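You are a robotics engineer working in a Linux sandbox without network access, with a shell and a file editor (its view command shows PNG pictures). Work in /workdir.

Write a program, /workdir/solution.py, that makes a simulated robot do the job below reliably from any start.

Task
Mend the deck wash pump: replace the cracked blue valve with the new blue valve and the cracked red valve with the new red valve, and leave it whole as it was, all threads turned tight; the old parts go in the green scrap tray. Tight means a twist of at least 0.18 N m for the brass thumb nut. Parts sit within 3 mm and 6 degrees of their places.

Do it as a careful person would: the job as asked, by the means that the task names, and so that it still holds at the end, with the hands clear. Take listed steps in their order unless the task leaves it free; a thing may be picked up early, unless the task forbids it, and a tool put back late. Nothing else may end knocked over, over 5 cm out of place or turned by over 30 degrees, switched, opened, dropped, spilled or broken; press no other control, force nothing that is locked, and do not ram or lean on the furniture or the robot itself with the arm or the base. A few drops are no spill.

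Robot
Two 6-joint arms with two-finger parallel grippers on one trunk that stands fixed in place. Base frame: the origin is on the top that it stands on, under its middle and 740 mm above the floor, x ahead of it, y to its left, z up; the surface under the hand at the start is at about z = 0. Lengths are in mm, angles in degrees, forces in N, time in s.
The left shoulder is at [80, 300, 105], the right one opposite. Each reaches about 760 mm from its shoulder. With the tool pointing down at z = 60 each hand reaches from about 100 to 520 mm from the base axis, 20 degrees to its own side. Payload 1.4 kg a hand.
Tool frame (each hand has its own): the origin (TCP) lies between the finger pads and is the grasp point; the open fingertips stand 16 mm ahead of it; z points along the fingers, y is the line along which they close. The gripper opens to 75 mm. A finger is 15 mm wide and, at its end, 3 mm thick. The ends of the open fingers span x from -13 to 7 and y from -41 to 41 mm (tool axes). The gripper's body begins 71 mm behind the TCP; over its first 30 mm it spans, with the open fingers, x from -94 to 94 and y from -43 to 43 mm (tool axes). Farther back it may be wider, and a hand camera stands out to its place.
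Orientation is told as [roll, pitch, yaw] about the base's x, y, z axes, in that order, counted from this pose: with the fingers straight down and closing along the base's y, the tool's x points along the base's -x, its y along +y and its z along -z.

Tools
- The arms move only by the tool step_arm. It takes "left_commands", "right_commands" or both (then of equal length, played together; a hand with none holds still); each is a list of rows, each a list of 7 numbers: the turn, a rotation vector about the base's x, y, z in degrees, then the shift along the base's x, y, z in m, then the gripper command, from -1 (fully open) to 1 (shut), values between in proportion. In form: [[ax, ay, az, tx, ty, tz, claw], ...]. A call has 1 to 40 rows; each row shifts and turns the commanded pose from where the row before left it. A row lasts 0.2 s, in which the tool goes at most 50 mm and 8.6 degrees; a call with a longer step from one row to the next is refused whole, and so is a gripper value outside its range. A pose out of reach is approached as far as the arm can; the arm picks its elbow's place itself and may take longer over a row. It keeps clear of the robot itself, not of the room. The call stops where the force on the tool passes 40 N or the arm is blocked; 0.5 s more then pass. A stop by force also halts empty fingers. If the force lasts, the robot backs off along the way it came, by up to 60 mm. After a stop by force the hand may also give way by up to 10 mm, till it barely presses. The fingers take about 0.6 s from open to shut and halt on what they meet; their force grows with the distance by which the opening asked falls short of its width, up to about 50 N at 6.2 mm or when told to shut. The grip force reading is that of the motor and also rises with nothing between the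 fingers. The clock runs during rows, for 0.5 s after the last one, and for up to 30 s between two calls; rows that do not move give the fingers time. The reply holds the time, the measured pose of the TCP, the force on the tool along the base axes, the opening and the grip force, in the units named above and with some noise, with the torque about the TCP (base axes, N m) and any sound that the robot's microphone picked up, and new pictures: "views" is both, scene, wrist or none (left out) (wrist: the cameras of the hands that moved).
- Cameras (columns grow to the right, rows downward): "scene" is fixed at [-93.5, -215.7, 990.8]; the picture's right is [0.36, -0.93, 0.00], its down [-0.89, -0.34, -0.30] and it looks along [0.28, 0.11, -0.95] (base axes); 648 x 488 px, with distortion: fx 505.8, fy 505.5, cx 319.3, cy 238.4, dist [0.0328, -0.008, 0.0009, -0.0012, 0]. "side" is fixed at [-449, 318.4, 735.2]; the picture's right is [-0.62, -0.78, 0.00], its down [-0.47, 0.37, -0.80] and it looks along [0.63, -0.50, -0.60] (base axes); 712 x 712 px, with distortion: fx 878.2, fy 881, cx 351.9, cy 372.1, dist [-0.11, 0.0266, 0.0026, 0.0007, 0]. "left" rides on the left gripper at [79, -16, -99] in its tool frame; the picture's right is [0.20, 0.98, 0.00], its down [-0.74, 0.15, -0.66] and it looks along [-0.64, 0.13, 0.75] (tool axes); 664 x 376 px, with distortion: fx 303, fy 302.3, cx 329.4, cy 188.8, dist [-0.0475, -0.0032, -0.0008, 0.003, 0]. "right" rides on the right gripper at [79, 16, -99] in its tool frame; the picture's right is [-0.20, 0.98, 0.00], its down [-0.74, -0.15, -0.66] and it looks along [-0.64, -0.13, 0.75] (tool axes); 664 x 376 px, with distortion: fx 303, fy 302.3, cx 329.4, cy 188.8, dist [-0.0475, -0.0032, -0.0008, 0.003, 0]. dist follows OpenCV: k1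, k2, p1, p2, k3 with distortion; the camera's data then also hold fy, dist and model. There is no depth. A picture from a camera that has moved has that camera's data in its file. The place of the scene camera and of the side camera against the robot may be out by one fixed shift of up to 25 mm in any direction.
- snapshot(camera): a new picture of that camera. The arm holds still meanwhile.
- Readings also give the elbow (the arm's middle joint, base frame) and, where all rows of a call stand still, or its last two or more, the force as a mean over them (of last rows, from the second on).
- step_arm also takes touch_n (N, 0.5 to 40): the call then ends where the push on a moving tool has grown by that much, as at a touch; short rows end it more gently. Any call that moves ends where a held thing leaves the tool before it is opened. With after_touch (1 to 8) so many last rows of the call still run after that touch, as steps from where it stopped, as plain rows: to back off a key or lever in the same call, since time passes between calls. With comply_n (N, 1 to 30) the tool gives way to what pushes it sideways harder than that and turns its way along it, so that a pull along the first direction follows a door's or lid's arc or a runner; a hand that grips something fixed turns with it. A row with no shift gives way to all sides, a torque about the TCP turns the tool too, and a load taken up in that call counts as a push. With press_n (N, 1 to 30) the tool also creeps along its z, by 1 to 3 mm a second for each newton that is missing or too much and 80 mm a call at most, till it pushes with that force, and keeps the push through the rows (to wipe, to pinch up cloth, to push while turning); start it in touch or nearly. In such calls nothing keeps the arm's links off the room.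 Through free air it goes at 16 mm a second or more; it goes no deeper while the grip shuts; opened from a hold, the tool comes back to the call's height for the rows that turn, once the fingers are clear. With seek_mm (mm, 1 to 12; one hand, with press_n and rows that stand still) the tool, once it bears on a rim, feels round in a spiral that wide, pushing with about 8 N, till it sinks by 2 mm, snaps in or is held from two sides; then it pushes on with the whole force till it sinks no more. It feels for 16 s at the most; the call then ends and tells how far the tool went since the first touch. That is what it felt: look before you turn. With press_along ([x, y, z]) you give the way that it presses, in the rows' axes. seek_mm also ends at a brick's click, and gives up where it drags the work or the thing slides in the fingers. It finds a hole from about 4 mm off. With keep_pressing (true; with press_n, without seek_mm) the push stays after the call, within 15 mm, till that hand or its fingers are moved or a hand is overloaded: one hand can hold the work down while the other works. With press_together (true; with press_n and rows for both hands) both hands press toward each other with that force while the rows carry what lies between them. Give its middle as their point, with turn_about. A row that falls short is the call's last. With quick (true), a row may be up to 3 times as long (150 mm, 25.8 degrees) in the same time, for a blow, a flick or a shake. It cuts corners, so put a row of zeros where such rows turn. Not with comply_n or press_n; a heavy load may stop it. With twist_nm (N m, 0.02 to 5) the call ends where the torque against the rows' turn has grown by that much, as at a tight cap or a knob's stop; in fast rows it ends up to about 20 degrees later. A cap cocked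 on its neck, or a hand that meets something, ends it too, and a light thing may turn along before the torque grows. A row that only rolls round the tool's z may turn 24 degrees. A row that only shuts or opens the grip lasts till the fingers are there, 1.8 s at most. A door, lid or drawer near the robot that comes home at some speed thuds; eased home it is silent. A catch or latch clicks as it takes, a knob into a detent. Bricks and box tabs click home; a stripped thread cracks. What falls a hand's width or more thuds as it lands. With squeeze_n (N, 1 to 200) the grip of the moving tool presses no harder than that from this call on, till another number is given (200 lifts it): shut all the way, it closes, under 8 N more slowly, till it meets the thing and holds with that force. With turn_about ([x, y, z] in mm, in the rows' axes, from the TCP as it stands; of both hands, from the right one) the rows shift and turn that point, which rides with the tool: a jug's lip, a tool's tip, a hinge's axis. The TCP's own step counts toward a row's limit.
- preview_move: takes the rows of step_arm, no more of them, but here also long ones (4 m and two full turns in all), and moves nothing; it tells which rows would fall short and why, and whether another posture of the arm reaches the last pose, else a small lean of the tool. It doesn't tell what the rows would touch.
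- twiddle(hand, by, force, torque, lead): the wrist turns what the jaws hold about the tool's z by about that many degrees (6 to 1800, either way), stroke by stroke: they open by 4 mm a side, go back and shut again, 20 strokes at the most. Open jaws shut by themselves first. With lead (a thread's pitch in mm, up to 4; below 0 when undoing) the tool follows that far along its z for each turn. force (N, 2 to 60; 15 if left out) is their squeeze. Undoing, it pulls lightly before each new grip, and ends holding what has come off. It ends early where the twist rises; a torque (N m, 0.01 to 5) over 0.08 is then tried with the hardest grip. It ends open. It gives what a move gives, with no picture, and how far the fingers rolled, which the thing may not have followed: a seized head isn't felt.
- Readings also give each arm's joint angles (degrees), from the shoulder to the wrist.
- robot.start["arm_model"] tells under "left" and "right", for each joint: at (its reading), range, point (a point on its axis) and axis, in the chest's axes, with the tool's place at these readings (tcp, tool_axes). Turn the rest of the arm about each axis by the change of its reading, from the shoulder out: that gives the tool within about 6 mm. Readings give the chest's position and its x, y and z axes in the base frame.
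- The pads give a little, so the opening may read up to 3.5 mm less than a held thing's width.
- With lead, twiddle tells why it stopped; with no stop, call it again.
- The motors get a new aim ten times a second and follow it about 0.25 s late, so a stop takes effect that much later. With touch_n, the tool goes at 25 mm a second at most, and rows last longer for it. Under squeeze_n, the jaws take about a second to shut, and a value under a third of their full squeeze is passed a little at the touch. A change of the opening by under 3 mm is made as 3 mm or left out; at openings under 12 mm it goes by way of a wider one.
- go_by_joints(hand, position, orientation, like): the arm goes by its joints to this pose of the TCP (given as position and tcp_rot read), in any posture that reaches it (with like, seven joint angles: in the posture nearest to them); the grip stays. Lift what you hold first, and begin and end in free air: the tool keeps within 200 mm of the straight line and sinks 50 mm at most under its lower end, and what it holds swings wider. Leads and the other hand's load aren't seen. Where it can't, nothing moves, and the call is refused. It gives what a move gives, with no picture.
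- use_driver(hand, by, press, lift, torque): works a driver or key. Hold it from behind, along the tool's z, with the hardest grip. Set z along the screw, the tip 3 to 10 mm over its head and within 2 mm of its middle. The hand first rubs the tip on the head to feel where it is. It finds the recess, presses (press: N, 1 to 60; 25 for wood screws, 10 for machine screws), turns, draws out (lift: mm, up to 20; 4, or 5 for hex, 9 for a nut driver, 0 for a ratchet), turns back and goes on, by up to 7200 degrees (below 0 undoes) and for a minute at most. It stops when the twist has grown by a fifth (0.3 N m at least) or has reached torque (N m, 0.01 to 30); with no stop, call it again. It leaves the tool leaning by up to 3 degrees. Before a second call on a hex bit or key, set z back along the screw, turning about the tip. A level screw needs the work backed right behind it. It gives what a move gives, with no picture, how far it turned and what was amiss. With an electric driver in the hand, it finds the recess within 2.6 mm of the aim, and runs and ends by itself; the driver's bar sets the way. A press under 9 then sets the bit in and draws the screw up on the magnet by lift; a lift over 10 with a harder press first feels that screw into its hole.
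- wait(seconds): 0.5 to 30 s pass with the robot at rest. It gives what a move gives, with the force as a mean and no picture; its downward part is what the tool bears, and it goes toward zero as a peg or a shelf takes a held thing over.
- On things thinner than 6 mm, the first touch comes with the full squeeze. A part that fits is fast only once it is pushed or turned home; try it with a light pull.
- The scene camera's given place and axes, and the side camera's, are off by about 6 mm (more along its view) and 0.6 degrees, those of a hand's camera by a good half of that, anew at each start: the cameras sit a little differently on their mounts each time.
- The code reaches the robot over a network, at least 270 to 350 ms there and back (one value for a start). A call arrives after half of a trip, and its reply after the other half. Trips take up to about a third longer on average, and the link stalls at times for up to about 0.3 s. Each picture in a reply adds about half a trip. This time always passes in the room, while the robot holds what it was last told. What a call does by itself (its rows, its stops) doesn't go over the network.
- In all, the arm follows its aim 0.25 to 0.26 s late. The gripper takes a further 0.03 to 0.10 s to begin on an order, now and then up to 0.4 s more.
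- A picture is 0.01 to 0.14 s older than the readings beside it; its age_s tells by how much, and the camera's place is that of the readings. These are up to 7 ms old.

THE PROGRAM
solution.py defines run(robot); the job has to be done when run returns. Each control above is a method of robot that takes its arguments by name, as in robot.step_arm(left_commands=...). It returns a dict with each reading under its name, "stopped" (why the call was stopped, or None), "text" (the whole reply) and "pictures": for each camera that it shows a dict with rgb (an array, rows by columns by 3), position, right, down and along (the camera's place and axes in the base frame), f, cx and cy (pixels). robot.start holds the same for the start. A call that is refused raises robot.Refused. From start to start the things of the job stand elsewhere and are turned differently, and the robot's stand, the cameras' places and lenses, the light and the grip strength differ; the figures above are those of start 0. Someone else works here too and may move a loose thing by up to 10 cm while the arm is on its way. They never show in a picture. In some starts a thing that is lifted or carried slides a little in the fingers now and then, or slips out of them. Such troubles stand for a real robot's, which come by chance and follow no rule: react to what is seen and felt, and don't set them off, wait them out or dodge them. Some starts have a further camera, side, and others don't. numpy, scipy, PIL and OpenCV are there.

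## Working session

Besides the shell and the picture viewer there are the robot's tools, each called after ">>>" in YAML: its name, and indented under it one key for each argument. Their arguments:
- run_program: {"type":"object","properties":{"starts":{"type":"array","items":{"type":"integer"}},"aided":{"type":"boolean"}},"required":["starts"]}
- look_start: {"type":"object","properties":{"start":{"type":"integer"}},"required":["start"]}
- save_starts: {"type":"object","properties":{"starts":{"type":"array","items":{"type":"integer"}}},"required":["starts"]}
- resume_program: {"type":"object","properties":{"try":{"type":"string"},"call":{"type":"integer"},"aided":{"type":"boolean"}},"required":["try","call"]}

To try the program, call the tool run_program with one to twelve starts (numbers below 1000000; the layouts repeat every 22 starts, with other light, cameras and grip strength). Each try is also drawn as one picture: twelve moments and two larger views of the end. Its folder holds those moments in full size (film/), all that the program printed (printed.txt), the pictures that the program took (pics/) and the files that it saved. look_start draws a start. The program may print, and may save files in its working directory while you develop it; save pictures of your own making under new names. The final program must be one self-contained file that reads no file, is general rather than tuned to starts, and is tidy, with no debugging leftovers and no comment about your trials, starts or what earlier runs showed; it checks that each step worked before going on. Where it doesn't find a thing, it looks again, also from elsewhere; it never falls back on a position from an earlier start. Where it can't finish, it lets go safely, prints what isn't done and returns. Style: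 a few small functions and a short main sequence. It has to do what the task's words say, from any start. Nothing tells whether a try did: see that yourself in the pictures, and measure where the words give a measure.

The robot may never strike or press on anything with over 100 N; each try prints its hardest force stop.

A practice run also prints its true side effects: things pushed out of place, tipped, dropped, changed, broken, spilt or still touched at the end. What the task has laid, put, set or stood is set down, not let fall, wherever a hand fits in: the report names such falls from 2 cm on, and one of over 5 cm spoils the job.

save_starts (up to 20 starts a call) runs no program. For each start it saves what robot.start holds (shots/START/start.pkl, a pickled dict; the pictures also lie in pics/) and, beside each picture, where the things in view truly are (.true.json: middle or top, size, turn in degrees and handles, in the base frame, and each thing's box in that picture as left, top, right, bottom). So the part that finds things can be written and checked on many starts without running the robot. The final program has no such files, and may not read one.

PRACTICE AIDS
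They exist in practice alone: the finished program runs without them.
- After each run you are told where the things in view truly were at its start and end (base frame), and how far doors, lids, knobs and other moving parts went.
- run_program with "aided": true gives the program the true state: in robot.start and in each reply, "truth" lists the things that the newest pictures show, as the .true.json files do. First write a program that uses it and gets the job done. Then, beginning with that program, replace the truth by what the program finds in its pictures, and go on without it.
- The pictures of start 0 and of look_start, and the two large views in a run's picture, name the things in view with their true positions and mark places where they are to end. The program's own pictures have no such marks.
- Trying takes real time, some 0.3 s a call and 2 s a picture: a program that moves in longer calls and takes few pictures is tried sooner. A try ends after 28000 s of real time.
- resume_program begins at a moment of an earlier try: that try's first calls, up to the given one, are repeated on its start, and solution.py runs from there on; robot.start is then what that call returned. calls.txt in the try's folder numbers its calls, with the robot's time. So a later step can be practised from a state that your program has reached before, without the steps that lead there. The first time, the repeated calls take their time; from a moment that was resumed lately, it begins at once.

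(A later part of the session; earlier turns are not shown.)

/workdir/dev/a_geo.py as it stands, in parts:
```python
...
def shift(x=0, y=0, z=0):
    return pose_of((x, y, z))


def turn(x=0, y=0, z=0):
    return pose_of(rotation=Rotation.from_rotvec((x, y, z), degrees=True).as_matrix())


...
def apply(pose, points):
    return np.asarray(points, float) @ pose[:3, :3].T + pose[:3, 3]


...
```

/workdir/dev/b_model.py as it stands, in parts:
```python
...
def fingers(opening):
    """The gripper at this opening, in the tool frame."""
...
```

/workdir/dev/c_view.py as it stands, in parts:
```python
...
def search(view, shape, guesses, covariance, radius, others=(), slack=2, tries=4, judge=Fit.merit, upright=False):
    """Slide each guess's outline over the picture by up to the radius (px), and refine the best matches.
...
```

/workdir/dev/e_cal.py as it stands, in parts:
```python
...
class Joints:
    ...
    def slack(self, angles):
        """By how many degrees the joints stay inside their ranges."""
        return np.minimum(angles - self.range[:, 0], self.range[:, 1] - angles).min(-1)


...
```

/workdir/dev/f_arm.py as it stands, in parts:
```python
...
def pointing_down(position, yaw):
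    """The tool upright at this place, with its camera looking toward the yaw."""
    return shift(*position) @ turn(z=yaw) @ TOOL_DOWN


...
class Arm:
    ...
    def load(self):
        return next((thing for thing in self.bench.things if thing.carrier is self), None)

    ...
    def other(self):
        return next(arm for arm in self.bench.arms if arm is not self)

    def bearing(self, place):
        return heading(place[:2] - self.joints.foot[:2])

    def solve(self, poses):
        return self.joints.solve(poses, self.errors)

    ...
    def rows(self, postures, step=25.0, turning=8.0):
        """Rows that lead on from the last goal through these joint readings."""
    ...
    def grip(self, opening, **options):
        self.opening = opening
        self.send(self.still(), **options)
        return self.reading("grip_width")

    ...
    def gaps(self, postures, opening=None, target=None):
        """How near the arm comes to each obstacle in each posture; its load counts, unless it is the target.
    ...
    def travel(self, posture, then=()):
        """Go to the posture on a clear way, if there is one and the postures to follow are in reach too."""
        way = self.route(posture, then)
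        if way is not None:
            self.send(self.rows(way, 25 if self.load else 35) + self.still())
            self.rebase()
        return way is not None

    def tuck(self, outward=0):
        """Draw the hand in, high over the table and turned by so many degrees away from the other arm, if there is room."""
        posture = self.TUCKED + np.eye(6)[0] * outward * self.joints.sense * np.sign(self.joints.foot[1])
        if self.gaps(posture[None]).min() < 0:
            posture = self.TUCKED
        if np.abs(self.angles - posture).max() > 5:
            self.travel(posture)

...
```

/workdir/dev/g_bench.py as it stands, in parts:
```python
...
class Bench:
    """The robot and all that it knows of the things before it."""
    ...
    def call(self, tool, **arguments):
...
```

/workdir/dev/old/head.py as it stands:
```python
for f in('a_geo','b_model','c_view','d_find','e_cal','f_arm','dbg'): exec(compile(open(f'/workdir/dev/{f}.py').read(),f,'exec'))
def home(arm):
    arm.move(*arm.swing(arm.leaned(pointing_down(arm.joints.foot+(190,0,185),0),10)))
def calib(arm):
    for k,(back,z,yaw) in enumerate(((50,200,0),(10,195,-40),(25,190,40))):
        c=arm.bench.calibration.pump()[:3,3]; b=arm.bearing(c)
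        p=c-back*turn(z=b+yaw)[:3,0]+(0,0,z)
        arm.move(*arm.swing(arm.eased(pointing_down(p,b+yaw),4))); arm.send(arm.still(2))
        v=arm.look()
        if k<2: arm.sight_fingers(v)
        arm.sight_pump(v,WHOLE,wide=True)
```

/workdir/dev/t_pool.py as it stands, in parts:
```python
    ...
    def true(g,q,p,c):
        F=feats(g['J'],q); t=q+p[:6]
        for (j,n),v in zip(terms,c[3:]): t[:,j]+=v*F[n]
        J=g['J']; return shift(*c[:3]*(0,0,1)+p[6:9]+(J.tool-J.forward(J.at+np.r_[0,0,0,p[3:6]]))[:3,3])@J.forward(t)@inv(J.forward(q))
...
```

```bash
cd /workdir && cat dev/c_view.py dev/d_find.py dev/top.py dev/head.py dev/dbg.py dev/build.py
```

```text
# ---------------------------------------------------------------- pictures

class View:
    """An undistorted picture with its camera's pose and the things known to stand in the way."""

    def __init__(self, picture):
        self.lens = np.array([[picture["f"], 0, picture["cx"]],
                              [0, picture.get("fy", picture["f"]), picture["cy"]], [0, 0, 1]], float)
        self.size = picture["rgb"].shape[1::-1]
        maps = cv2.initUndistortRectifyMap(self.lens, np.array(picture.get("dist", np.zeros(5)), float), None,
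                                           self.lens, self.size, cv2.CV_32FC1)
        self.rgb = cv2.remap(np.ascontiguousarray(picture["rgb"]), *maps, cv2.INTER_CUBIC, borderMode=cv2.BORDER_REPLICATE)
        self.smooth = cv2.GaussianBlur(self.rgb.astype(np.float32), (0, 0), 0.6)
        self.hues = -np.diff(np.log(cv2.GaussianBlur(self.smooth, (0, 0), 0.6) + 6), axis=2)
        axes = Rotation.from_matrix(np.c_[picture["right"], picture["down"], picture["along"]]).as_matrix()
        self.told = self.camera = pose_of(picture["position"], axes)
        self.blockers = []

    def project(self, points):
        local = apply(inv(self.camera), points)
        return (local / np.maximum(local[..., 2:], 1e-3)) @ self.lens[:2].T

    def at_height(self, pixels, z):
        rays = np.c_[pixels, np.ones(len(pixels))] @ (self.camera[:3, :3] @ inv(self.lens)).T
        return self.camera[:3, 3] + rays * (z - self.camera[2, 3]) / np.minimum(rays[:, 2:], -1e-3)

    @functools.lru_cache(8)
    def mask(self, colour):
        """Where the picture has this colour."""
        warm, yellow = self.hues.transpose(2, 0, 1)
        return {"glare": (self.smooth.min(2) > 140) & (yellow < 0.12) | (self.smooth[..., :2].min(2) > 240),
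                "red": (warm > 0.48) & (yellow < 0.1 + 0.4 * warm) & (yellow > -0.2),
                "blue": (warm < -0.12) & (yellow < -0.22) & (warm + yellow < -0.45),
                "green": (warm < -0.07) & (yellow > 0.03) & (self.smooth[..., 1] > 30),
                "grey": (np.abs(warm + yellow) < 0.27) | (self.smooth.max(2) < 80),
                "brass": (warm > -0.1) & (warm < 0.5) & (yellow > 0.62)}[colour]

    def table_mask(self, places):
        """Where the picture has the colour of the wood that prevails at these places."""
        hues = self.sample(self.hues, places)
        warm, yellow = np.median(hues[hues[:, 1] >= np.percentile(hues[:, 1], 55)], 0)
        return (np.abs(self.hues[..., 0] - warm) < 0.14) & (np.abs(self.hues[..., 1] - 1.15 * yellow) < 0.7 * yellow)

    def sample(self, image, points):
        columns, rows = np.round(self.project(points)).astype(int).T
        return image[rows, columns]

    def blobs(self, colour, z):
        """The patches of this colour as (place at the height z, area in square mm)."""
        _, _, stats, middles = cv2.connectedComponentsWithStats(self.mask(colour).astype(np.uint8))
        kept = 1 + np.flatnonzero(stats[1:, 4] >= 5)
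        places = self.at_height(middles[kept], z)
        return zip(places, stats[kept, 4] * (apply(inv(self.camera), places)[:, 2] / self.lens[0, 0]) ** 2)

    def sees(self, points, others=(), margin=-0.3, border=4):
        """Which points lie in the picture and are hidden neither by the blockers nor by the others."""
        pixels = self.project(points)
        seen = np.all((pixels > border) & (pixels < np.array(self.size) - 1 - border), 1)
        for things, grow in ((others, margin), (self.blockers, 1.2)):
            for shape, pose in things:
                back = inv(pose)
                seen[seen] = ~shape.hides(apply(back, points[seen]), apply(back, self.camera[:3, 3]), grow)
        return seen

    def overlap(self, shape, pose, colour, others):
        """How well (0 to 1) the shape's picture and the coloured patch there agree, where both can be seen."""
        drawn = np.zeros(self.size[::-1], np.uint8)
        for corners in shape.corners:
            pixels = np.clip(self.project(apply(pose, corners)), -2000, 2000)
            cv2.fillConvexPoly(drawn, cv2.convexHull(pixels.round().astype(np.int32)), 1)
        size = np.sqrt(drawn.sum())
        rows, columns = (k[::int(size ** 2 / 600) + 1] for k in np.nonzero(cv2.dilate(drawn, np.ones((int(size / 2) + 1,) * 2))))
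        seen = self.sees(self.at_height(np.c_[columns, rows], apply(pose, shape.skin)[:, 2].mean() + 3), others)
        drawn, coloured, glare = (image[rows, columns][seen] for image in (drawn > 0, self.mask(colour), self.mask("glare")))
        coloured = coloured & (drawn | (colour != "grey"))
        return (drawn & coloured).sum() / (np.maximum(coloured, drawn * (1 - 0.75 * glare)).sum() + 5)

    def contour(self, shape, pose, others):
        """The shape's visible edge points (in its own frame), their pixels, normals and weights."""
        points, steps = shape.outline(apply(inv(pose), self.camera[:3, 3]))
        seen = self.sees(apply(pose, points), [(shape, pose), *others])
        points, steps = points[seen], steps[seen]
        pixels = self.project(apply(pose, points))
        along = self.project(apply(pose, points + steps)) - pixels
        length = norm(along, axis=1) + 1e-9
        return points, pixels, along[:, ::-1] * (1, -1) / length[:, None], np.minimum(length / 4, 1.5)

    def nearest_edges(self, pixels, normals, reach):
        """How far along each normal the likeliest edge lies, and how clear (0 to 1) it is."""
        steps = np.arange(-reach - 1.5, reach + 1.6, 0.5)
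        line = pixels[:, None] + normals[:, None] * steps[:, None]
        side = normals[:, None, ::-1] * (1, -1)
        left, middle, right = (cv2.remap(self.smooth, (line + k * side).astype(np.float32), None, cv2.INTER_LINEAR,
                                         borderMode=cv2.BORDER_REPLICATE) for k in (-1, 0, 1))
        profile = (left + middle + right) / 3
        across = norm(profile[:, 2:] - profile[:, :-2], axis=2)
        along = norm(right - left, axis=2)[:, 2:-2] / 2
        before, here, after = across[:, :-2], across[:, 1:-1], across[:, 2:]
        clear = np.maximum(here - along, 0) / (4 + 0.04 * profile[:, 2:-2].mean(2))
        clear = np.where((here >= before) & (here > after), clear ** 2 / (1 + clear ** 2), 0)
        best = np.arange(len(pixels)), np.argmax(clear * here ** 0.3 * np.exp(-(steps[2:-2] / reach) ** 2), 1)
        fraction = (before - after)[best] / np.minimum((before - 2 * here + after)[best], -1e-6) / 2
        return steps[2:-2][best[1]] + 0.5 * np.clip(fraction, -1, 1), clear[best]

    @functools.lru_cache(4)
    def direction_maps(self, slack):
        """For eight directions, how clear an edge that faces that way is within the slack of each pixel."""
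        soft = cv2.GaussianBlur(self.smooth, (0, 0), 0.7)
        dx, dy = (cv2.Sobel(soft, -1, *order) / 8 for order in ((1, 0), (0, 1)))
        xx, yy, xy = (dx * dx).sum(2), (dy * dy).sum(2), (dx * dy).sum(2)
        angle, power = np.arctan2(2 * xy, xx - yy) / 2, (xx + yy) / (4 + 0.04 * soft.mean(2)) ** 2
        maps = [(power / (1 + power) * np.cos(angle - k * np.pi / 8) ** 8).astype(np.float32) for k in range(8)]
        near = [cv2.dilate(m, np.ones((2 * slack + 1,) * 2)) for m in maps]
        return [cv2.GaussianBlur(m, (0, 0), 0.4 * slack) - 0.7 * cv2.blur(m, (10 * slack + 5,) * 2) for m in near]


class Fit:
    """A shape's pose found in a picture, the information in it, and the share and amount of edge that agrees."""

    def __init__(self, pose, information=np.zeros((6, 6)), share=0.0, amount=0.0):
        self.pose, self.information, self.share, self.amount = pose, information, share, amount

    def merit(self):
        return self.share * self.amount


def refine(view, shape, guess, covariance, others=(), reaches=(5, 3, 2, 1.5), start=None):
    """Pull the shape's edges onto the picture's, held to the guess by its covariance (a twist in its own frame)."""
    pose, prior = guess if start is None else start, inv(covariance)
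    for reach in reaches:
        points, pixels, normals, length = view.contour(shape, pose, others)
        if len(points) < 8:
            return Fit(guess)
        offsets, clear = view.nearest_edges(pixels, normals, reach)
        targets = pixels + normals * offsets[:, None]
        for _ in range(3):
            relative = inv(view.camera) @ pose
            local = apply(relative, points)
            flat = local[:, :2] / local[:, 2:]
            errors = ((targets - flat * view.lens.diagonal()[:2] - view.lens[:2, 2]) * normals).sum(1)
            pull = normals * view.lens.diagonal()[:2] / local[:, 2:]
            pull = np.c_[pull, -(pull * flat).sum(1)] @ relative[:3, :3]
            slope = np.c_[np.radians(np.cross(points, pull)), pull]
            agree = clear / (1 + (errors / (0.5 * reach)) ** 2) ** 2
            weighted = slope.T * agree * length / (0.6 * reach) ** 2
            information = weighted @ slope
            step = np.linalg.solve(information + prior, weighted @ errors - prior @ to_twist(inv(guess) @ pose))
            pose = pose @ from_twist(step)
    amount = (agree * length).sum()
    return Fit(pose, information, amount / length.sum(), amount)


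def search(view, shape, guesses, covariance, radius, others=(), slack=2, tries=4, judge=Fit.merit, upright=False):
    """Slide each guess's outline over the picture by up to the radius (px), and refine the best matches.

    The covariance is about the shape's own axes or, if upright, about those of the base."""
    pad = radius + 5
    maps = [np.pad(m, pad) for m in view.direction_maps(slack)]
    found = []
    for guess in guesses:
        _, pixels, normals, length = view.contour(shape, guess, others)
        if len(pixels) < 8:
            continue
        picks = np.searchsorted(np.cumsum(length), (np.arange(120) + 0.5) / 120 * length.sum())
        bins = np.round(np.arctan2(normals[picks, 1], normals[picks, 0]) * 8 / np.pi).astype(int) % 8
        score = sum(maps[b][v:v + 2 * radius + 1:slack, u:u + 2 * radius + 1:slack]
                    for b, (u, v) in zip(bins, np.round(pixels[picks]).astype(int) + 5))
        row, column = np.unravel_index(score.argmax(), score.shape)
        found.append((score.max(), guess, pixels.mean(0), np.array([column, row]) * slack - radius))
    fits = []
    for _, guess, middle, slide in sorted(found, key=lambda f: -f[0])[:tries]:
        axes = np.kron(np.eye(2), guess[:3, :3] if upright else np.eye(3))
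        own = axes.T @ covariance @ axes
        fits.append(refine(view, shape, slid(view, guess, own, middle, slide), own, others, (2 * slack + 2, 4, 3, 2, 1.5)))
    return max(fits, key=judge, default=Fit(guesses[0]))


def slid(view, pose, covariance, middle, slide):
    """The likeliest change of the pose that moves its picture, round the middle pixel, by the slide."""
    depth = apply(inv(view.camera), pose[:3, 3])[2]
    pixels = middle + 25 * np.array([(1, 0), (-1, 0), (0, 1), (0, -1)])
    points = apply(inv(pose) @ view.camera, np.c_[pixels, np.ones(4)] @ inv(view.lens).T * depth)

    def misfit(twist):
        moved = view.project(apply(pose @ from_twist(twist), points))
        return np.r_[(moved - pixels - slide).ravel(), np.linalg.solve(np.linalg.cholesky(covariance), twist)]

    return pose @ from_twist(least_squares(misfit, np.zeros(6), max_nfev=6).x)


def hunt(view, shape, guess, covariance, others=()):
    """The best fit when the guess may be far off, by ever narrower rounds of random guesses."""
    best, random = Fit(guess), np.random.default_rng(0)
    for scale, radius, slack, count, tries in ((1.3, 100, 4, 100, 8), (0.7, 40, 3, 30, 4), (0.4, 12, 2, 20, 3)):
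        twists = random.multivariate_normal(np.zeros(6), covariance * scale ** 2, count)
        guesses = [best.pose] + [best.pose @ from_twist(twist) for twist in twists]
        best = max(best, search(view, shape, guesses, covariance, radius, others, slack, tries), key=Fit.merit)
    return best


def find_pump(view):
    """The whole pump's fit in a distant picture, tried at each likely pair of hose ports or of nuts."""
    def spots(colour, z):
        return [place for place, area in view.blobs(colour, z) if 60 < area < 1200 and norm(place[:2]) < 450]

    pairs = [(a, b, PORT_Y) for a in spots("red", PORT_Z) for b in spots("blue", PORT_Z) if abs(norm(a - b) - 2 * PORT_X) < 12]
    nuts = spots("brass", HEAD_TOP + 12)
    pairs += [(a, b, 0) for a in nuts for b in nuts if abs(norm(a - b) - 2 * STUD_X) < 12]
    guesses = [shift(*(a + b)[:2] / 2) @ turn(z=heading(a - b) + flip) @ shift(y=-y) for a, b, y in pairs
               for flip in ((0, 180) if y else (0,))]
    guesses = [g @ turn(z=yaw) for g in guesses for yaw in (-5, 0, 5)] or [np.eye(4)]
    return search(view, WHOLE_PUMP, guesses, spread(0.3, 0.3, 5, 15, 15, 1), 12, slack=1, tries=6)




def find_leaflet(view):
    """Where the leaflet stands behind the pump: the pose with no table showing on its face, but just outside it."""
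    def table_share(points):
        points = (np.array(points) @ poses[:, :3, :3].transpose(0, 2, 1) + poses[:, None, :3, 3]).reshape(-1, 3)
        seen, share = view.sees(points), np.full(len(points), 0.3)
        share[seen] = view.sample(wood, points[seen])
        return share.reshape(len(poses), -1).mean(1)

    def frame(margin):
        slope = np.array([0.57, 0, 1])
        return ([(0, y, 0) - margin * (slope if margin < 0 else np.eye(3)[0]) for y in range(-200, 201, 40)]
                + [slope * z + (0, side * (210 + margin), 0) for z in range(10, 200, 40) for side in (-1, 1)])

    wood = cv2.blur(view.table_mask(TABLE[view.sees(TABLE) & (TABLE[:, 0] < 250)]) * 1.0, (3, 3))
    poses = np.array([shift(x, y) @ turned for turned in (turn(z=yaw) for yaw in range(-30, 31, 3))
                      for x in range(230, 470, 10) for y in range(-220, 221, 15)])
    return poses[np.argmax(table_share(frame(12) + frame(25)) - table_share(frame(-10) + frame(-25)))]
"""Mend the deck wash pump: nuts off, head off, both valves changed, head on, nuts tight.

Things are found by fitting their known shapes to the edges in the hand cameras' pictures. Each sight
of the pump also refines the arms' calibration. Each step checks its result and is taken up again, from
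where things then stand, if it has gone wrong.
"""

for f in('a_geo','b_model','c_view','d_find','e_cal','f_arm','g_bench','h_job','dbg'): exec(compile(open(f'/workdir/dev/{f}.py').read(),f,'exec'))
import sys; sys.path.insert(0,'/workdir/dev')
import lib,pickle,os,time,traceback
np.set_printoptions(precision=2,suppress=True,linewidth=200)
LOG=open('out.txt','w',buffering=1); NCALL=[0]; NPIC=[0]; T0=time.time(); TRUTH=[None]
def log(*a): print(*a,file=LOG)
class Rec:
    def __init__(s,robot): s.r=robot; s.start=robot.start; s.Refused=robot.Refused; s.f=open('log.pkl','wb'); s.put('start',{},robot.start)
    def put(s,n,k,r): pickle.dump((n,k,r),s.f); s.f.flush()
    def __getattr__(s,n):
        def f(**k):
            r=getattr(s.r,n)(**k); s.put(n,k,r); NCALL[0]+=1
            if r.get('truth') and n=='snapshot': TRUTH[0]=r['truth']
            h=k.get('hand') or ('left' if 'left_commands' in k else 'right'); o={a:b for a,b in k.items() if 'commands' not in a and a!='hand'}
            if n=='preview_move':
                if 'short' in r['text']: log(f"  #{NCALL[0]} preview {len(k[h+'_commands'])}",r['text'][22:150])
            elif n!='snapshot' and h+'_position' in r: log(f"  #{NCALL[0]} {n[:4]} {h[0]} {len(k.get(h+'_commands',[]))} {o or ''} t{r['time_s']} p{r[h+'_position']} F{r[h+'_ft_force']} Mz {r[h+'_wrist_torque'][2]} w{r[h+'_grip_width']}",lib.extra(r).replace('the force on the tool changed by as much as was asked; the commanded pose now lies on the row\'s line, as far along as the tool got','TOUCH')[:330])
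            return r
        return f
def DEBUG(view,text,*items,thing=None,pose=None,marks=None):
    if thing is not None and TRUTH[0]:
        c=apply(pose,(0,0,thing.height/2)); t=[t for t in TRUTH[0] if thing.name in t['name'] and 'centre' in t]
        if t: t=min(t,key=lambda t:norm(t['centre']-c)); text+=f" true {t['centre']} y{t['yaw']:.0f} t{t['tilt']} err {(c-t['centre']).round(1)}"
    NPIC[0]+=1; log(f'[d{NPIC[0]:03d} #{NCALL[0]}]',text); os.makedirs('dbg',exist_ok=True); s=2
    im=cv2.resize((255*(view.rgb/255.)**.75).astype(np.uint8),None,fx=s,fy=s,interpolation=cv2.INTER_CUBIC)
    dot=lambda u,v,c,r=10: cv2.circle(im,(int(round(((u+.5)*s-.5)*16)),int(round(((v+.5)*s-.5)*16))),r,c,-1,cv2.LINE_AA,4)
    for k,(sh,po) in enumerate(items[:1]):
        for u,v in view.contour(sh,po,items[1:])[1]: dot(u,v,(0,255,0))
    if marks:
        for (u,v),ok in zip(view.project(marks[0]),marks[1]): dot(u,v,(0,200,0) if ok else (255,0,0),30)
    cv2.imwrite(f'dbg/d{NPIC[0]:03d}.jpg',im[...,::-1],[cv2.IMWRITE_JPEG_QUALITY,85])
def keep(b,k):
    C={id(None):None,id(b.pump):'pump',id(b.tray):'tray',id(b.left):'left',id(b.right):'right'}
    pickle.dump(dict(step=k,reply={a:v for a,v in b.reply.items() if a!='pictures'},call=NCALL[0],time=b.reply['time_s'],cal=(b.calibration.values,b.calibration.covariance),model=b.reply['arm_model'],arms=[(a.opening,a.goal) for a in b.arms],bare=b.bare,
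        things=[(C[id(t.carrier)],t.local,t.last,t.grip and tuple(t.grip)) for t in b.things]),open(f'state{k}.pkl','wb')); log('KEEP',k,'at call',NCALL[0],'t',b.reply['time_s'],'real',round(time.time()-T0),'cpu',round(time.process_time()))
def restore(path,robot):
    d=pickle.load(open(path,'rb')); robot.start={**d.get('reply',{}),**robot.start,'arm_model':d['model']}; b=Bench(robot); b.calibration.values,b.calibration.covariance=d['cal']; b.bare=d['bare']
    for a,(o,g) in zip(b.arms,d['arms']): a.opening,a.goal=o,g
    b.reply={**d.get('reply',{}),**b.reply}
    for t,(c,l,la,g) in zip(b.things,d['things']): t.carrier,t.local,t.last,t.grip,t.taken=c and getattr(b,c),l,la,g and Grip(*g),l
    return b,d['step']
def dev_run(robot,state=None,last=99,steps=None):
    robot=Rec(robot); b,first=restore(state,robot) if state else (Bench(robot),0)
    try:
        for k,s in list(enumerate((steps or plan)(b)))[first:last]:
            keep(b,k); log('STEP',k,s[0].__name__,s[-1].name if len(s)>2 else ''); persist(*s)
        keep(b,k+1); print('done')
    except Exception: log(traceback.format_exc()); print('FAILED step',k,traceback.format_exc()[-150:])
    if last==99:
        for arm in b.arms: withdraw(arm)
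import re
out=open('/workdir/dev/top.py').read()
for i,f in enumerate(('a_geo','b_model','c_view','d_find','e_cal','f_arm','g_bench','h_job')):
    out+=open(f'/workdir/dev/{f}.py').read().strip('\n')+'\n\n\n'
out=re.sub(r'(?m)^ *(DEBUG|log)\(.*\n','',out).rstrip('\n')+'\n'
open('/workdir/final.py','w').write(out); compile(out,'final','exec'); print(out.count('\n'),'lines, longest',max(map(len,out.split('\n'))))
```

```bash
cd /workdir && cp solution.py dev/stub.py && cat dev/stub.py && python dev/build.py && cp final.py solution.py && grep -n "log(\|DEBUG" solution.py | head
```

```text
exec(open('/workdir/dev/head.py').read())
def run(robot):
    dev_run(robot)
1633 lines, longest 144
232:        self.hues = -np.diff(np.log(cv2.GaussianBlur(self.smooth, (0, 0), 0.6) + 6), axis=2)
```

>>> run_program:
  starts: [88,93]

```text
start 88: the program ran to its end; ended at 967 s after 467 calls; force stops 0; side effects: none; picture: runs/024_start88/film.png
truly, at the start (base frame, mm): deck wash pump middle [199.0, -50.0, 65.0], turned -107.0 degrees; new blue valve middle [1.0, -126.0, 13.0], turned -89.0 degrees; new red valve middle [63.0, -74.0, 13.0], turned -58.0 degrees; black pump head middle [201.0, -50.0, 120.0], turned -107.0 degrees; brass thumb nut middle [218.0, 5.0, 130.0], turned -107.0 degrees; brass thumb nut middle [184.0, -106.0, 130.0], turned -107.0 degrees; green scrap tray top [241.0, -246.0, 4.0], turned 109.0 degrees; green scrap tray middle [241.0, -246.0, 13.0], turned -71.0 degrees; pump leaflet middle [467.0, -85.0, 133.0], turned -75.0 degrees; brown plug middle [342.0, -523.0, 7.0], turned 0.0 degrees; purple plug middle [256.0, -523.0, 7.0], turned 0.0 degrees; orange plug middle [299.0, -547.0, 7.0], turned 0.0 degrees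; grey plug middle [213.0, -547.0, 7.0], turned 0.0 degrees
truly, at the end (base frame, mm): deck wash pump middle [199.0, -51.0, 65.0], turned -106.0 degrees; new blue valve middle [208.0, -30.0, 102.0], turned -175.0 degrees; new red valve middle [195.0, -75.0, 102.0], turned -43.0 degrees; black pump head middle [200.0, -52.0, 120.0], turned -107.0 degrees; brass thumb nut middle [217.0, 4.0, 130.0], turned -141.0 degrees; brass thumb nut middle [185.0, -108.0, 130.0], turned -135.0 degrees; cracked blue valve middle [235.0, -225.0, 17.0], turned -151.0 degrees; cracked red valve middle [249.0, -269.0, 17.0], turned 135.0 degrees; green scrap tray top [241.0, -246.0, 4.0], turned 109.0 degrees; green scrap tray middle [241.0, -246.0, 13.0], turned -71.0 degrees; purple plug middle [256.0, -523.0, 7.0], turned 0.0 degrees; grey plug middle [213.0, -547.0, 7.0], turned 0.0 degrees; brown plug middle [342.0, -523.0, 7.0], turned 0.0 degrees; orange plug middle [299.0, -547.0, 7.0], turned 0.0 degrees; pump leaflet middle [467.0, -85.0, 133.0], turned -75.0 degrees
The pump is mended and the cracked valves are in the scrap tray.

start 93: the program ran to its end; ended at 988 s after 482 calls; force stops 0; side effects: none; picture: runs/024_start93/film.png
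truly, at the start (base frame, mm): deck wash pump middle [159.0, 18.0, 65.0], turned -108.0 degrees; new blue valve middle [51.0, -96.0, 13.0], turned -57.0 degrees; new red valve middle [100.0, -109.0, 13.0], turned -71.0 degrees; black pump head middle [161.0, 17.0, 120.0], turned -108.0 degrees; brass thumb nut middle [179.0, 72.0, 130.0], turned -108.0 degrees; brass thumb nut middle [143.0, -38.0, 130.0], turned -108.0 degrees; green scrap tray top [227.0, -192.0, 4.0], turned 86.0 degrees; green scrap tray middle [227.0, -192.0, 13.0], turned -94.0 degrees; brown plug middle [342.0, -523.0, 7.0], turned 0.0 degrees; pump leaflet middle [446.0, 58.0, 133.0], turned -87.0 degrees; purple plug middle [256.0, -523.0, 7.0], turned 0.0 degrees; orange plug middle [299.0, -547.0, 7.0], turned 0.0 degrees; grey plug middle [213.0, -547.0, 7.0], turned 0.0 degrees
truly, at the end (base frame, mm): deck wash pump middle [159.0, 18.0, 65.0], turned -108.0 degrees; new blue valve middle [168.0, 39.0, 102.0], turned -54.0 degrees; new red valve middle [154.0, -5.0, 102.0], turned 11.0 degrees; black pump head middle [161.0, 18.0, 120.0], turned -109.0 degrees; brass thumb nut middle [179.0, 72.0, 130.0], turned -150.0 degrees; brass thumb nut middle [143.0, -38.0, 130.0], turned -147.0 degrees; cracked blue valve middle [232.0, -170.0, 17.0], turned -164.0 degrees; cracked red valve middle [225.0, -213.0, 17.0], turned -104.0 degrees; green scrap tray top [227.0, -192.0, 4.0], turned 86.0 degrees; green scrap tray middle [227.0, -192.0, 13.0], turned -94.0 degrees; purple plug middle [256.0, -523.0, 7.0], turned 0.0 degrees; grey plug middle [213.0, -547.0, 7.0], turned 0.0 degrees; brown plug middle [342.0, -523.0, 7.0], turned 0.0 degrees; orange plug middle [299.0, -547.0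, 7.0], turned 0.0 degrees; pump leaflet middle [446.0, 58.0, 133.0], turned -87.0 degrees
The pump is mended and the cracked valves are in the scrap tray.
```

View /workdir/runs/024_start88/film.png

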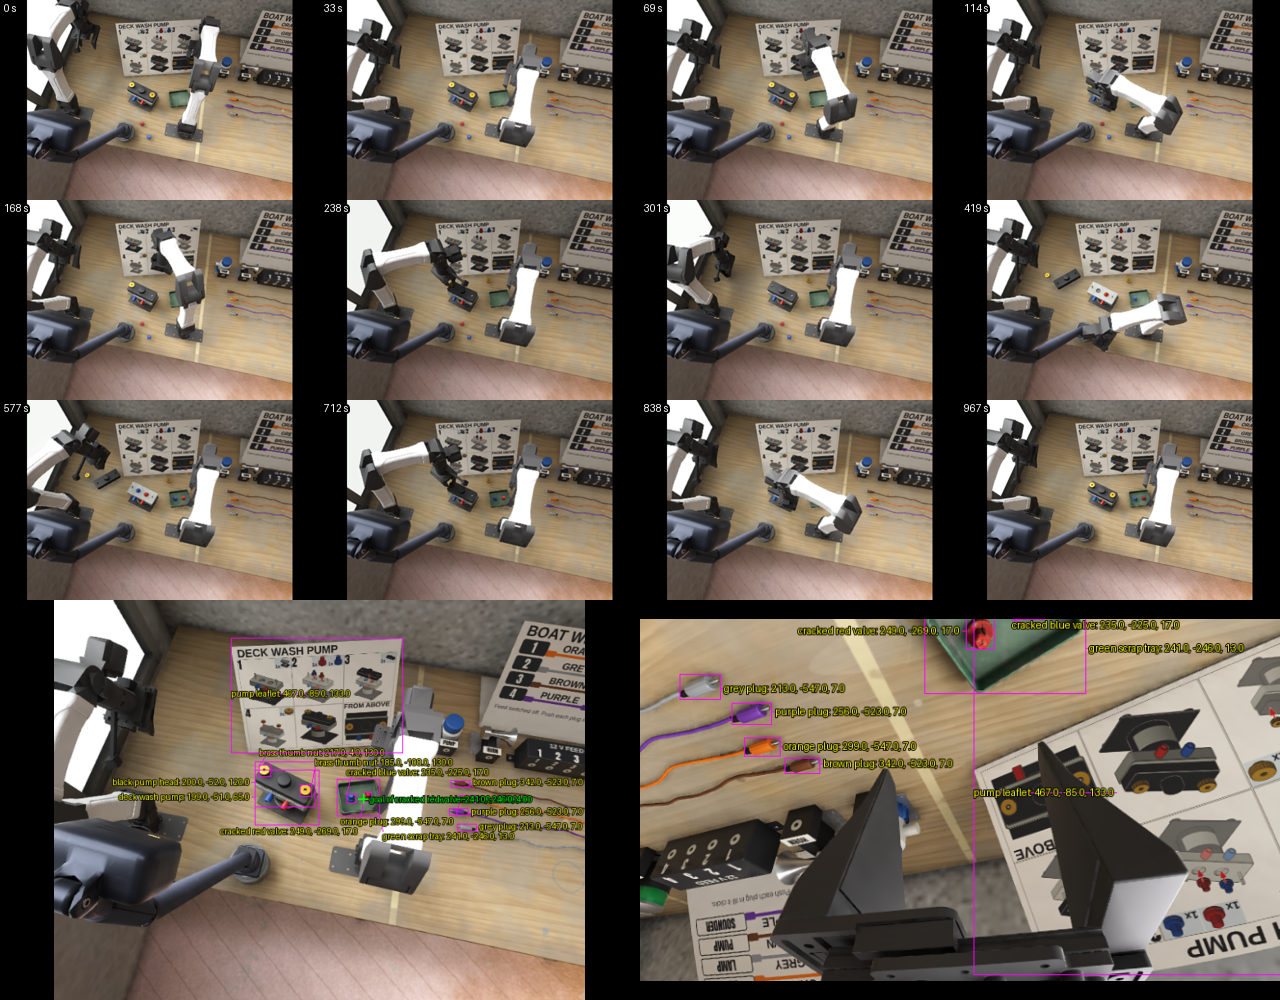

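```bash
cd /workdir && cp final.py dev/final_024.py && cp dev/stub.py solution.py && cat runs/024_start88/printed.txt | tail -5; ls runs/024_start88; cat dev/digest.sh dev/seg.sh dev/t_one.py dev/t_prev9.py dev/t_prev10.py
```

```text
The pump is mended and the cracked valves are in the scrap tray.
calls.txt
film
film.png
pics
printed.txt
solution.py
#!/bin/bash
# digest.sh RUN...: one compact line per event
for d in "$@"; do echo "== $d prev-fail $(grep -c preview $d/out.txt) lean-events $(grep -c 'leant' $d/out.txt)"; grep -E "^(TROUBLE|level|grasp miss|set down|STEP)" $d/out.txt | python3 -c "
import sys,re
o=[]
for l in sys.stdin:
    n=[float(x) for x in re.findall(r'-?\d+\.?\d*(?:e-?\d+)?',l)]
    if l.startswith('STEP'): o.append('|%d'%n[0])
    elif l.startswith('level'): o.append('L%s%.1f(%.1f,%.1f)'%('' if 'True' in l else '?',n[0],n[4],n[5]))
    elif l.startswith('grasp'): o.append('G%.1f,%.1f,%.1f<%d,%d>'%(*n[3:6],n[6],n[7]))
    elif l.startswith('set'): o.append('S%.1f'%n[2])
    else: o.append('!'+l[12:70].strip().replace('the ','')+'!')
print(' '.join(o))"; done
#!/bin/bash
# seg.sh RUN PATTERN BEFORE AFTER [nth]
f=runs/$1/out.txt; n=$(grep -n -- "$2" $f | sed -n "${5:-1}p" | cut -d: -f1); sed -n "$((n-$3)),$((n+$4))p" $f | sed -e 's/the force on the tool changed by as much as was asked/TOUCH/; s/; the commanded pose.*//; s/ Mz [-0-9.]*//; s/, approached as far as the arm can//' | cut -c1-${W:-170}
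"""t_one.py START: why the new valves are (not) in reach"""
import os,sys,glob,json; os.makedirs('/tmp/off',exist_ok=True); os.chdir('/tmp/off'); exec(open('/workdir/dev/head.py').read())
for s in map(int,sys.argv[1:]):
  st=pickle.load(open(f'/workdir/shots/{s}/start.pkl','rb')); TH={}
  for f in glob.glob(f'/workdir/shots/{s}/pics/*.true.json'):
    for t in json.load(open(f))['things']:
        if 'centre' in t: TH[t['name']]=shift(*t['centre'][:2])@turn(z=t['yaw'])
  B=Bench(type('R',(),{'start':st})); B.calibration.move_pump(TH['black pump head'],1); B.tray.put(TH['green scrap tray']); B.leaflet.put(TH['pump leaflet']@turn(z=90)@shift(-96)); B.things=[B.leaflet,B.tray,*B.new]; arm=B.right
  for v in B.new: v.put(TH[v.name]); v.grip=v.grips[0]
  if s==0: B.new[1].put(shift(-24,-72))
  for v in B.new:
    poses,costs=grasps(v); G=shift(z=-3.6)@poses; t=time.time(); a,lines=arm.rate(G,30,21,v); k=np.argsort(a+costs)
    print(s,v.name,v.pose[:2,3],'feasible',np.isfinite(a).sum(),f'{time.time()-t:.0f}s',end=' ')
    i=k[0]; g=arm.gaps(lines[i],21,v).min(0); print(f'cost {costs[i]:.0f}+{a[i]:.0f} lean',np.degrees(np.arcsin(-G[i][2,:2])).round(),'lift',arm.LIFTS[len(lines[i])-1],'gaps',{j-len(g):round(float(x)) for j,x in enumerate(g) if x<10 and j},'route',end=' ')
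    arm.previewed=lambda p:True; print(sum([arm.route(lines[i][0]) is not None for i in k[:3]]))
import os,sys,glob,re; os.makedirs('/tmp/off',exist_ok=True); os.chdir('/tmp/off'); exec(open('/workdir/dev/head.py').read())
OUT=[]
for run in sys.argv[1:]:
    f=open(f'/workdir/runs/{run}/log.pkl','rb'); st=pickle.load(f)[2]; B=Bench(type('R',(),{'start':st})); n=0
    while True:
        try: name,k,r=pickle.load(f)
        except EOFError: break
        n+=1
        if name!='preview_move': r.pop('pictures',None); B.reply.update(r); continue
        arm=B.left if 'left_commands' in k else B.right; T=arm.told.copy(); P=[]
        for row in k[arm.side+'_commands']: T=pose_of(T[:3,3]+np.array(row[3:6])*1000,turn(*row[:3])[:3,:3]@T[:3,:3]); P.append(T)
        m=re.search(r'short: row ([\d, ]*)\(row (\d+): ([^;]*)',r['text']); bad=[int(x)-1 for x in m[1].replace(',',' ').split()] if m else []
        OUT.append(dict(run=run,n=n,side=arm.side,P=np.array(P),bad=bad,why=m and m[3],w=arm.reading('grip_width'),other=arm.other.angles,model=st['arm_model'],text=r['text']))
pickle.dump(OUT,open('/workdir/cases/prev9.dat','wb')); print(len(OUT),Counter((o['run'][-2:],o['side'],o['why'] and o['why'][-12:]) for o in OUT if o['bad']))
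for side in('right','left'):
  for o in [o for o in OUT if o['run']=='023_start55' and o['bad'] and o['side']==side][::(40 if side=='right' else 25)]:
    T=o['P'][o['bad'][0]]; G=o['P'][-1]; print(o['n'],side[0],o['why'][-9:],o['bad'][0]-len(o['P']),T[:3,3].round(),'goal',G[:3,3].round(),round(heading(-G[:,0])),np.degrees(np.arcsin(-G[2,:2])).round())
import os,sys,glob,re; os.makedirs('/tmp/off',exist_ok=True); os.chdir('/tmp/off'); exec(open('/workdir/dev/head.py').read())
OUT=pickle.load(open('/workdir/cases/prev9.dat','rb')); S=Counter()
for o in OUT:
    if o['bad'] and 'body' in o['why']:
        m=re.search(r'short by ([\d.]+) mm and ([\d.]+)',o['text']); r=o['bad'][0]; T=o['P'][r]; G=o['P'][-1]
        if r<len(o['P'])-4: continue
        S[o['run'][-2:],o['side'][0],tuple((G[:2,3]/20).round().astype(int)*20),r-len(o['P']),round(float(m[1])/3)*3,round(float(m[2]))>0]+=1
for k,v in sorted(S.items()):
    if v>4: print(*[tuple(map(int,x)) if isinstance(x,tuple) else x for x in k],v)
print(OUT[[i for i,o in enumerate(OUT) if o['run'][-2:]=='55' and o['bad']][0]]['text'])
```

```bash
cd /workdir && cat > dev/x_bound.py <<'EOF'
import re
def bound(robot):
    b=Bench(robot); Z=np.zeros(18); out=[]
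    for arm in b.arms: arm.tuck()
    for arm in b.arms:
        arm.other.tuck(0 if arm is b.right else 60)
        home=arm.joints.solve([pointing_down((100,-110,190),arm.bearing(np.array([100,-110.])))@turn(y=0 if arm is b.right else -25)],Z)[0]
        arm.travel(home)
        for opening in (21,):
            arm.grip(opening)
            for (x,y,dx,dy) in ((70,-135,0,-80),):
              for lean,side in [(l,0) for l in (-45,-34,-20,0,20,35,45)]+[(0,15),(0,-15)]:
                for yaw in range(0,360,30):
                    R=turn(z=yaw)@TOOL_DOWN@turn(y=-lean)@turn(x=side)@shift(z=-8)
                    P=[shift(x,y+20,90)@R,shift(x,y,24)@R,shift(x+dx,y+dy,24)@R]
                    q=arm.joints.solve(P[:2],Z)
                    if arm.joints.slack(q).min()<0: continue
                    g=arm.goal; rows=arm.rows(np.vstack([np.linspace(arm.angles,q[0],6)[1:],q[1:]]),999,999); arm.goal=g
                    rows.append([0,0,0,dx/1000,dy/1000,0,arm.claw])
                    t=b.call('preview_move',**{arm.side+'_commands':rows})['text']
                    m=re.search(r'short: row ([\d, ]*)\(row (\d+): ([^;]*)',t); s=re.search(r'short by ([\d.]+) mm and ([\d.]+)',t)
                    out.append((arm.side,opening,lean,side,yaw,P,m and int(m[2])-len(rows),m and m[3],s and (float(s[1]),float(s[2])),t))
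        arm.tuck()
    pickle.dump(out,open('bound.pkl','wb'))
EOF
cat > solution.py <<'EOF'
exec(open('/workdir/dev/head.py').read()); exec(open('/workdir/dev/x_bound.py').read())
def run(robot):
    bound(robot)
EOF
```

```text
(no output)
```

>>> run_program:
  starts: [55]
  aided: true

```text
start 55: the program ran to its end; ended at 66 s after 125 calls; force stops 0; side effects: none; picture: runs/025_start55/film.png
truly, at the start (base frame, mm): deck wash pump middle [156.0, -46.0, 65.0], turned -103.0 degrees; new blue valve middle [49.0, -79.0, 13.0], turned -100.0 degrees; new red valve middle [87.0, -175.0, 13.0], turned -128.0 degrees; black pump head middle [158.0, -47.0, 120.0], turned -103.0 degrees; brass thumb nut middle [171.0, 10.0, 130.0], turned -103.0 degrees; brass thumb nut middle [146.0, -103.0, 130.0], turned -103.0 degrees; green scrap tray top [221.0, -246.0, 4.0], turned 77.0 degrees; green scrap tray middle [221.0, -246.0, 13.0], turned -103.0 degrees; brown plug middle [342.0, -523.0, 7.0], turned 0.0 degrees; purple plug middle [256.0, -523.0, 7.0], turned 0.0 degrees; orange plug middle [299.0, -547.0, 7.0], turned 0.0 degrees; pump leaflet middle [503.0, 7.0, 133.0], turned -98.0 degrees; grey plug middle [213.0, -547.0, 7.0], turned 0.0 degrees
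truly, at the end (base frame, mm): deck wash pump middle [156.0, -46.0, 65.0], turned -103.0 degrees; new blue valve middle [49.0, -79.0, 13.0], turned -100.0 degrees; new red valve middle [87.0, -175.0, 13.0], turned -128.0 degrees; black pump head middle [158.0, -47.0, 120.0], turned -103.0 degrees; brass thumb nut middle [171.0, 10.0, 130.0], turned -103.0 degrees; brass thumb nut middle [146.0, -103.0, 130.0], turned -103.0 degrees; grey plug middle [213.0, -547.0, 7.0], turned 0.0 degrees; purple plug middle [256.0, -523.0, 7.0], turned 0.0 degrees; orange plug middle [299.0, -547.0, 7.0], turned 0.0 degrees; brown plug middle [342.0, -523.0, 7.0], turned 0.0 degrees; green scrap tray middle [221.0, -246.0, 13.0], turned -103.0 degrees; pump leaflet middle [503.0, 7.0, 133.0], turned -98.0 degrees
```

```bash
cd /workdir && cat > dev/t_bound.py <<'EOF'
import os,sys; os.makedirs('/tmp/off',exist_ok=True); os.chdir('/tmp/off'); exec(open('/workdir/dev/head.py').read())
O=pickle.load(open(sys.argv[1],'rb')); sk=fingers(21).skin
for key,grp in itertools.groupby(O,lambda o:o[:4]):
    s=[]
    for side,op,lean,sd,yaw,P,row,why,short,t in grp:
        if row==0:
            T=shift(y=short[0])@P[2]; p=apply(T,sk); g=STAND.gaps(p[None],-3)[3][0]
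            s.append(f'{yaw}:{P[2][1,3]+short[0]:.0f}/{g:.0f}'+('' if 'body' in why else why[-5:])+(f'r{short[1]:.0f}' if short[1]>1 else ''))
        else: s.append(f'{yaw}:x{row}{why and why[-4:]}')
    print(key,' '.join(s))
print(O[5][-1])
EOF
python dev/t_bound.py /workdir/runs/025_start55/bound.pkl
```

```text
('right', 21, -45, 0) 0:-170/7 180:x-3body 210:-137/3 240:x-2body 300:x-1body 330:-151/6
('right', 21, -34, 0) 0:-167/6 30:-173/13 150:x-2body 180:x-2body 210:-138/3 240:x-2body 300:x-1body 330:-153/3
('right', 21, -20, 0) 0:-164/9 30:-173/10 60:-178/11 90:x-1body 120:x-1body 150:x-2body 180:x-2body 210:-143/3 330:-153/4
('right', 21, 0, 0) 0:-161/12 30:-165/12 60:-176/8 90:-139/54 120:-152/29 150:-164/13 180:-161/12 210:-147/17 330:-157/10
('right', 21, 20, 0) 0:-161/11 30:-156/11 60:-163/11 90:x-1body 120:-136/24 150:-159/10 180:-162/11
('right', 21, 35, 0) 0:-161/10 30:-148/10 60:-151/7 90:x-2body 120:-150/8 150:-154/4
('right', 21, 45, 0) 30:-141/7 60:-140/6 90:x-3body 120:-140/4 150:-153/3
('right', 21, 0, 15) 0:-169/17 30:-169/16 60:-177/12 90:x-1body 120:x-1body 150:-155/7 180:-152/7 210:-136/7 330:-165/12
('right', 21, 0, -15) 0:-150/9 30:-158/7 60:-162/13 90:-141/52 120:-172/17 150:-168/17 180:x-1body 210:-157/17 330:-144/7
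('left', 21, -45, 0) 30:-173/12 150:x-6 arm 180:x-6 arm
('left', 21, -34, 0) 0:-167/6 30:-171/15 150:x-5 arm 180:x-6 arm
('left', 21, -20, 0) 0:-163/10 30:-170/13 150:x-5 arm 180:x-6 arm
('left', 21, 0, 0) 0:-161/12 30:-164/13 150:x-5 arm 180:x-5 arm 210:x-5 arm 240:x-5 arm 300:x-5 arm 330:-155/11
('left', 21, 20, 0) 0:x-5 arm 180:-154/16r arm 210:-154/21r arm 240:-156/14 270:-159/13r arm 300:x-4 arm 330:x-5 arm
('left', 21, 35, 0) 0:x-5 arm 180:-165/8 210:-160/22 240:-165/15 270:-166/17 300:x-3body 330:x-5 arm
('left', 21, 45, 0) 210:-163/21 240:-170/16 270:x-1body 300:x-3body 330:x-4body
('left', 21, 0, 15) 0:-168/18 30:-169/16 300:-147/9 330:-164/13
('left', 21, 0, -15) 180:-168/18 210:x-5 arm 240:x-5 arm
right hand would fall short: row 7 (row 7: the arm would meet the robot's body; short by 67.0 mm and 0.0 degrees; no clear posture reaches the last pose from here)
```

```bash
cd /workdir && python - <<'EOF'
import glob,json
for s in range(22):
    T={}
    for f in glob.glob(f'shots/{s}/pics/*.true.json'):
        for t in json.load(open(f))['things']:
            if 'centre' in t: T[t['name']]=t
    print(s,*[f"{n.split()[1]}({T[n]['centre'][0]:.0f},{T[n]['centre'][1]:.0f})" if n in T else '?' for n in('black pump head','new blue valve','new red valve','green scrap tray')],round(T['black pump head']['yaw']),end=' | ' if s%2==0 else '\n')
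EOF
grep -n "TROUBLE\|^level\|^grasp" runs/023_start57/out.txt | sed -n 4,16p | cut -c1-150; W=190 bash dev/seg.sh 023_start57 "missed" 22 0
```

```text
0 pump(201,-50) blue(1,-126) red(63,-74) scrap(241,-246) -107 | 1 pump(166,-21) blue(55,-108) red(166,-163) scrap(203,-257) -89
2 pump(168,-9) blue(6,-152) red(94,-155) scrap(181,-183) -108 | 3 pump(148,-24) blue(30,-169) red(125,-158) scrap(233,-264) -103
4 pump(170,-39) blue(176,-230) red(127,-169) scrap(296,-231) -84 | 5 pump(161,17) blue(51,-96) red(100,-109) scrap(227,-192) -108
6 pump(168,-17) blue(-92,-104) red(76,-133) scrap(166,-237) -96 | 7 pump(162,-32) blue(10,-167) red(95,-164) scrap(217,-227) -96
8 pump(189,-38) blue(61,-87) red(99,-190) scrap(250,-219) -67 | 9 pump(165,-13) blue(6,-154) red(118,-123) scrap(217,-203) -93
10 pump(178,15) blue(-5,-163) red(69,-124) scrap(254,-235) -123 | 11 pump(158,-47) blue(49,-79) red(87,-175) scrap(221,-246) -103
12 pump(157,-37) blue(-1,-150) red(75,-167) scrap(177,-218) -85 | 13 pump(165,-41) blue(49,-168) red(40,-70) scrap(217,-242) -110
14 pump(149,-14) blue(81,-139) red(108,-183) scrap(243,-200) -74 | 15 pump(155,-18) blue(117,-250) red(27,-167) scrap(221,-180) -88
16 pump(175,-3) blue(-22,-182) red(68,-149) scrap(206,-212) -71 | 17 pump(142,-38) blue(-70,-85) red(30,-135) scrap(204,-217) -107
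18 pump(142,-10) blue(-18,-84) red(59,-154) scrap(215,-205) -70 | 19 pump(154,-47) blue(-61,-136) red(46,-176) scrap(181,-258) -73
20 pump(145,-28) blue(-46,-161) red(98,-152) scrap(195,-213) -106 | 21 pump(152,-24) blue(13,-188) red(120,-224) scrap(209,-256) -98
176:grasp miss [ 0.07 -0.12  0.11  0.09 -0.76  0.27] lean [12. -0.] lift 75
185:TROUBLE the scrap tray is not where it was
311:level True 7.00426184162378 [-0.1   0.83  0.11  3.58  0.96 -0.36]
315:grasp miss [ 0.15 -0.46 -0.05 -0.87  0.93 -0.39] lean [-24.  -7.] lift 48
349:TROUBLE the new blue valve does not go into its place
363:level True 2.4034067248473434 [ 0.21 -0.17 -0.13  0.88 -0.21  2.57]
368:grasp miss [ 0.11  0.36 -0.05  0.4  -0.51  0.34] lean [12. -0.] lift 48
415:level False 1.0910343381960104 [ 0.06 -0.03 -0.14  0.45  0.32  0.32]
419:grasp miss [ 0.15 -0.02 -0.41 -0.21  0.13  0.08] lean [12. -0.] lift 75
444:TROUBLE the new red valve is too near the robot for this grasp
481:level True 6.317512953920065 [ 0.06 -0.45 -0.01 -2.02  0.07 -0.08]
485:grasp miss [ 0.24  0.53  0.2   0.37 -1.11 -0.78] lean [35.  7.] lift 135
488:TROUBLE the fingers missed the new red valve
  #420 preview 19 short: row 18, 19 (row 18: the arm would meet the robot's body; short by 15.0 mm and 0.0 degrees; no clear posture reaches the l
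  #421 preview 22 short: row 21, 22 (row 21: the arm would meet the robot's body; short by 17.0 mm and 0.0 degrees; no clear posture reaches the l
  #422 preview 23 short: row 22, 23 (row 22: the arm would meet the robot's body; short by 17.0 mm and 0.0 degrees; no clear posture reaches the l
  #423 preview 12 short: row 11, 12 (row 11: the arm would meet the robot's body; short by 15.0 mm and 0.0 degrees; no clear posture reaches the l
  #424 preview 16 short: row 15, 16 (row 15: the arm would meet the robot's body; short by 15.0 mm and 0.0 degrees; no clear posture reaches the l
  #426 step r 26  t647.4 p[45.9, -70.5, 164.5] F[-0.1, 0.9, 0.0] w20.8 
  #427 step r 6  t649.4 p[47.4, -68.4, 108.9] F[0.2, 0.5, 0.6] w20.8 
  #428 step r 2  t650.6 p[45.7, -68.5, 106.9] F[0.9, 0.3, 0.2] w20.8 
[d105 #429] new red valve 0.35 24 col 0.85 t0 d [-4.74 -1.63 -0.  ] true [40.0, -70.0, 13.0] y-122 t0 err [-5.   7.  -0.5]
  #430 step r 6  t653.4 p[41.0, -69.1, 53.1] F[-0.5, -0.2, 1.3] w20.8 
[d106 #431] new red valve 0.28 27 col 0.93 t0 d [-1.01  1.3   0.  ] true [40.0, -70.0, 13.0] y-122 t0 err [-6.   8.3 -0.5]
  #433 step r 2  t655.7 p[39.5, -67.6, 50.8] F[0.8, 0.6, 0.9] w20.8 
  #434 step r 2  t656.9 p[40.0, -67.3, 49.8] F[0.6, -1.2, -0.7] w20.8 
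  #435 step r 2  t658.2 p[40.7, -67.4, 50.6] F[0.7, -1.1, -0.9] w20.8 
  #436 step r 13 {'touch_n': 6} t660.9 p[39.1, -66.5, 34.1] F[0.4, -0.1, 1.9] w20.8 stopped in row 9 (right hand): TOUCH
level True 6.317512953920065 [ 0.06 -0.45 -0.01 -2.02  0.07 -0.08]
  #437 step r 3  t662.3 p[41.6, -67.3, 40.0] F[-0.2, 1.0, 0.1] w20.8 
[d107 #438] new red valve 0.23 24 col 0.88 t0 d [ 7.41 -6.77 -0.  ] true [40.0, -69.0, 13.0] y-122 t0 err [1.4 0.6 5.8]
  #439 step r 6 {'touch_n': 8} t665.1 p[49.2, -73.8, 39.5] F[0.8, 1.0, 0.6] w20.8 
grasp miss [ 0.24  0.53  0.2   0.37 -1.11 -0.78] lean [35.  7.] lift 135
  #440 step r 1 {'squeeze_n': 30} t666.9 p[49.4, -73.7, 39.9] F[-0.3, -0.1, 0.5] w0.0 
  #441 step r 1  t668.1 p[49.0, -74.4, 39.7] F[0.2, 1.5, 0.1] w21.1 
TROUBLE the fingers missed the new red valve
```

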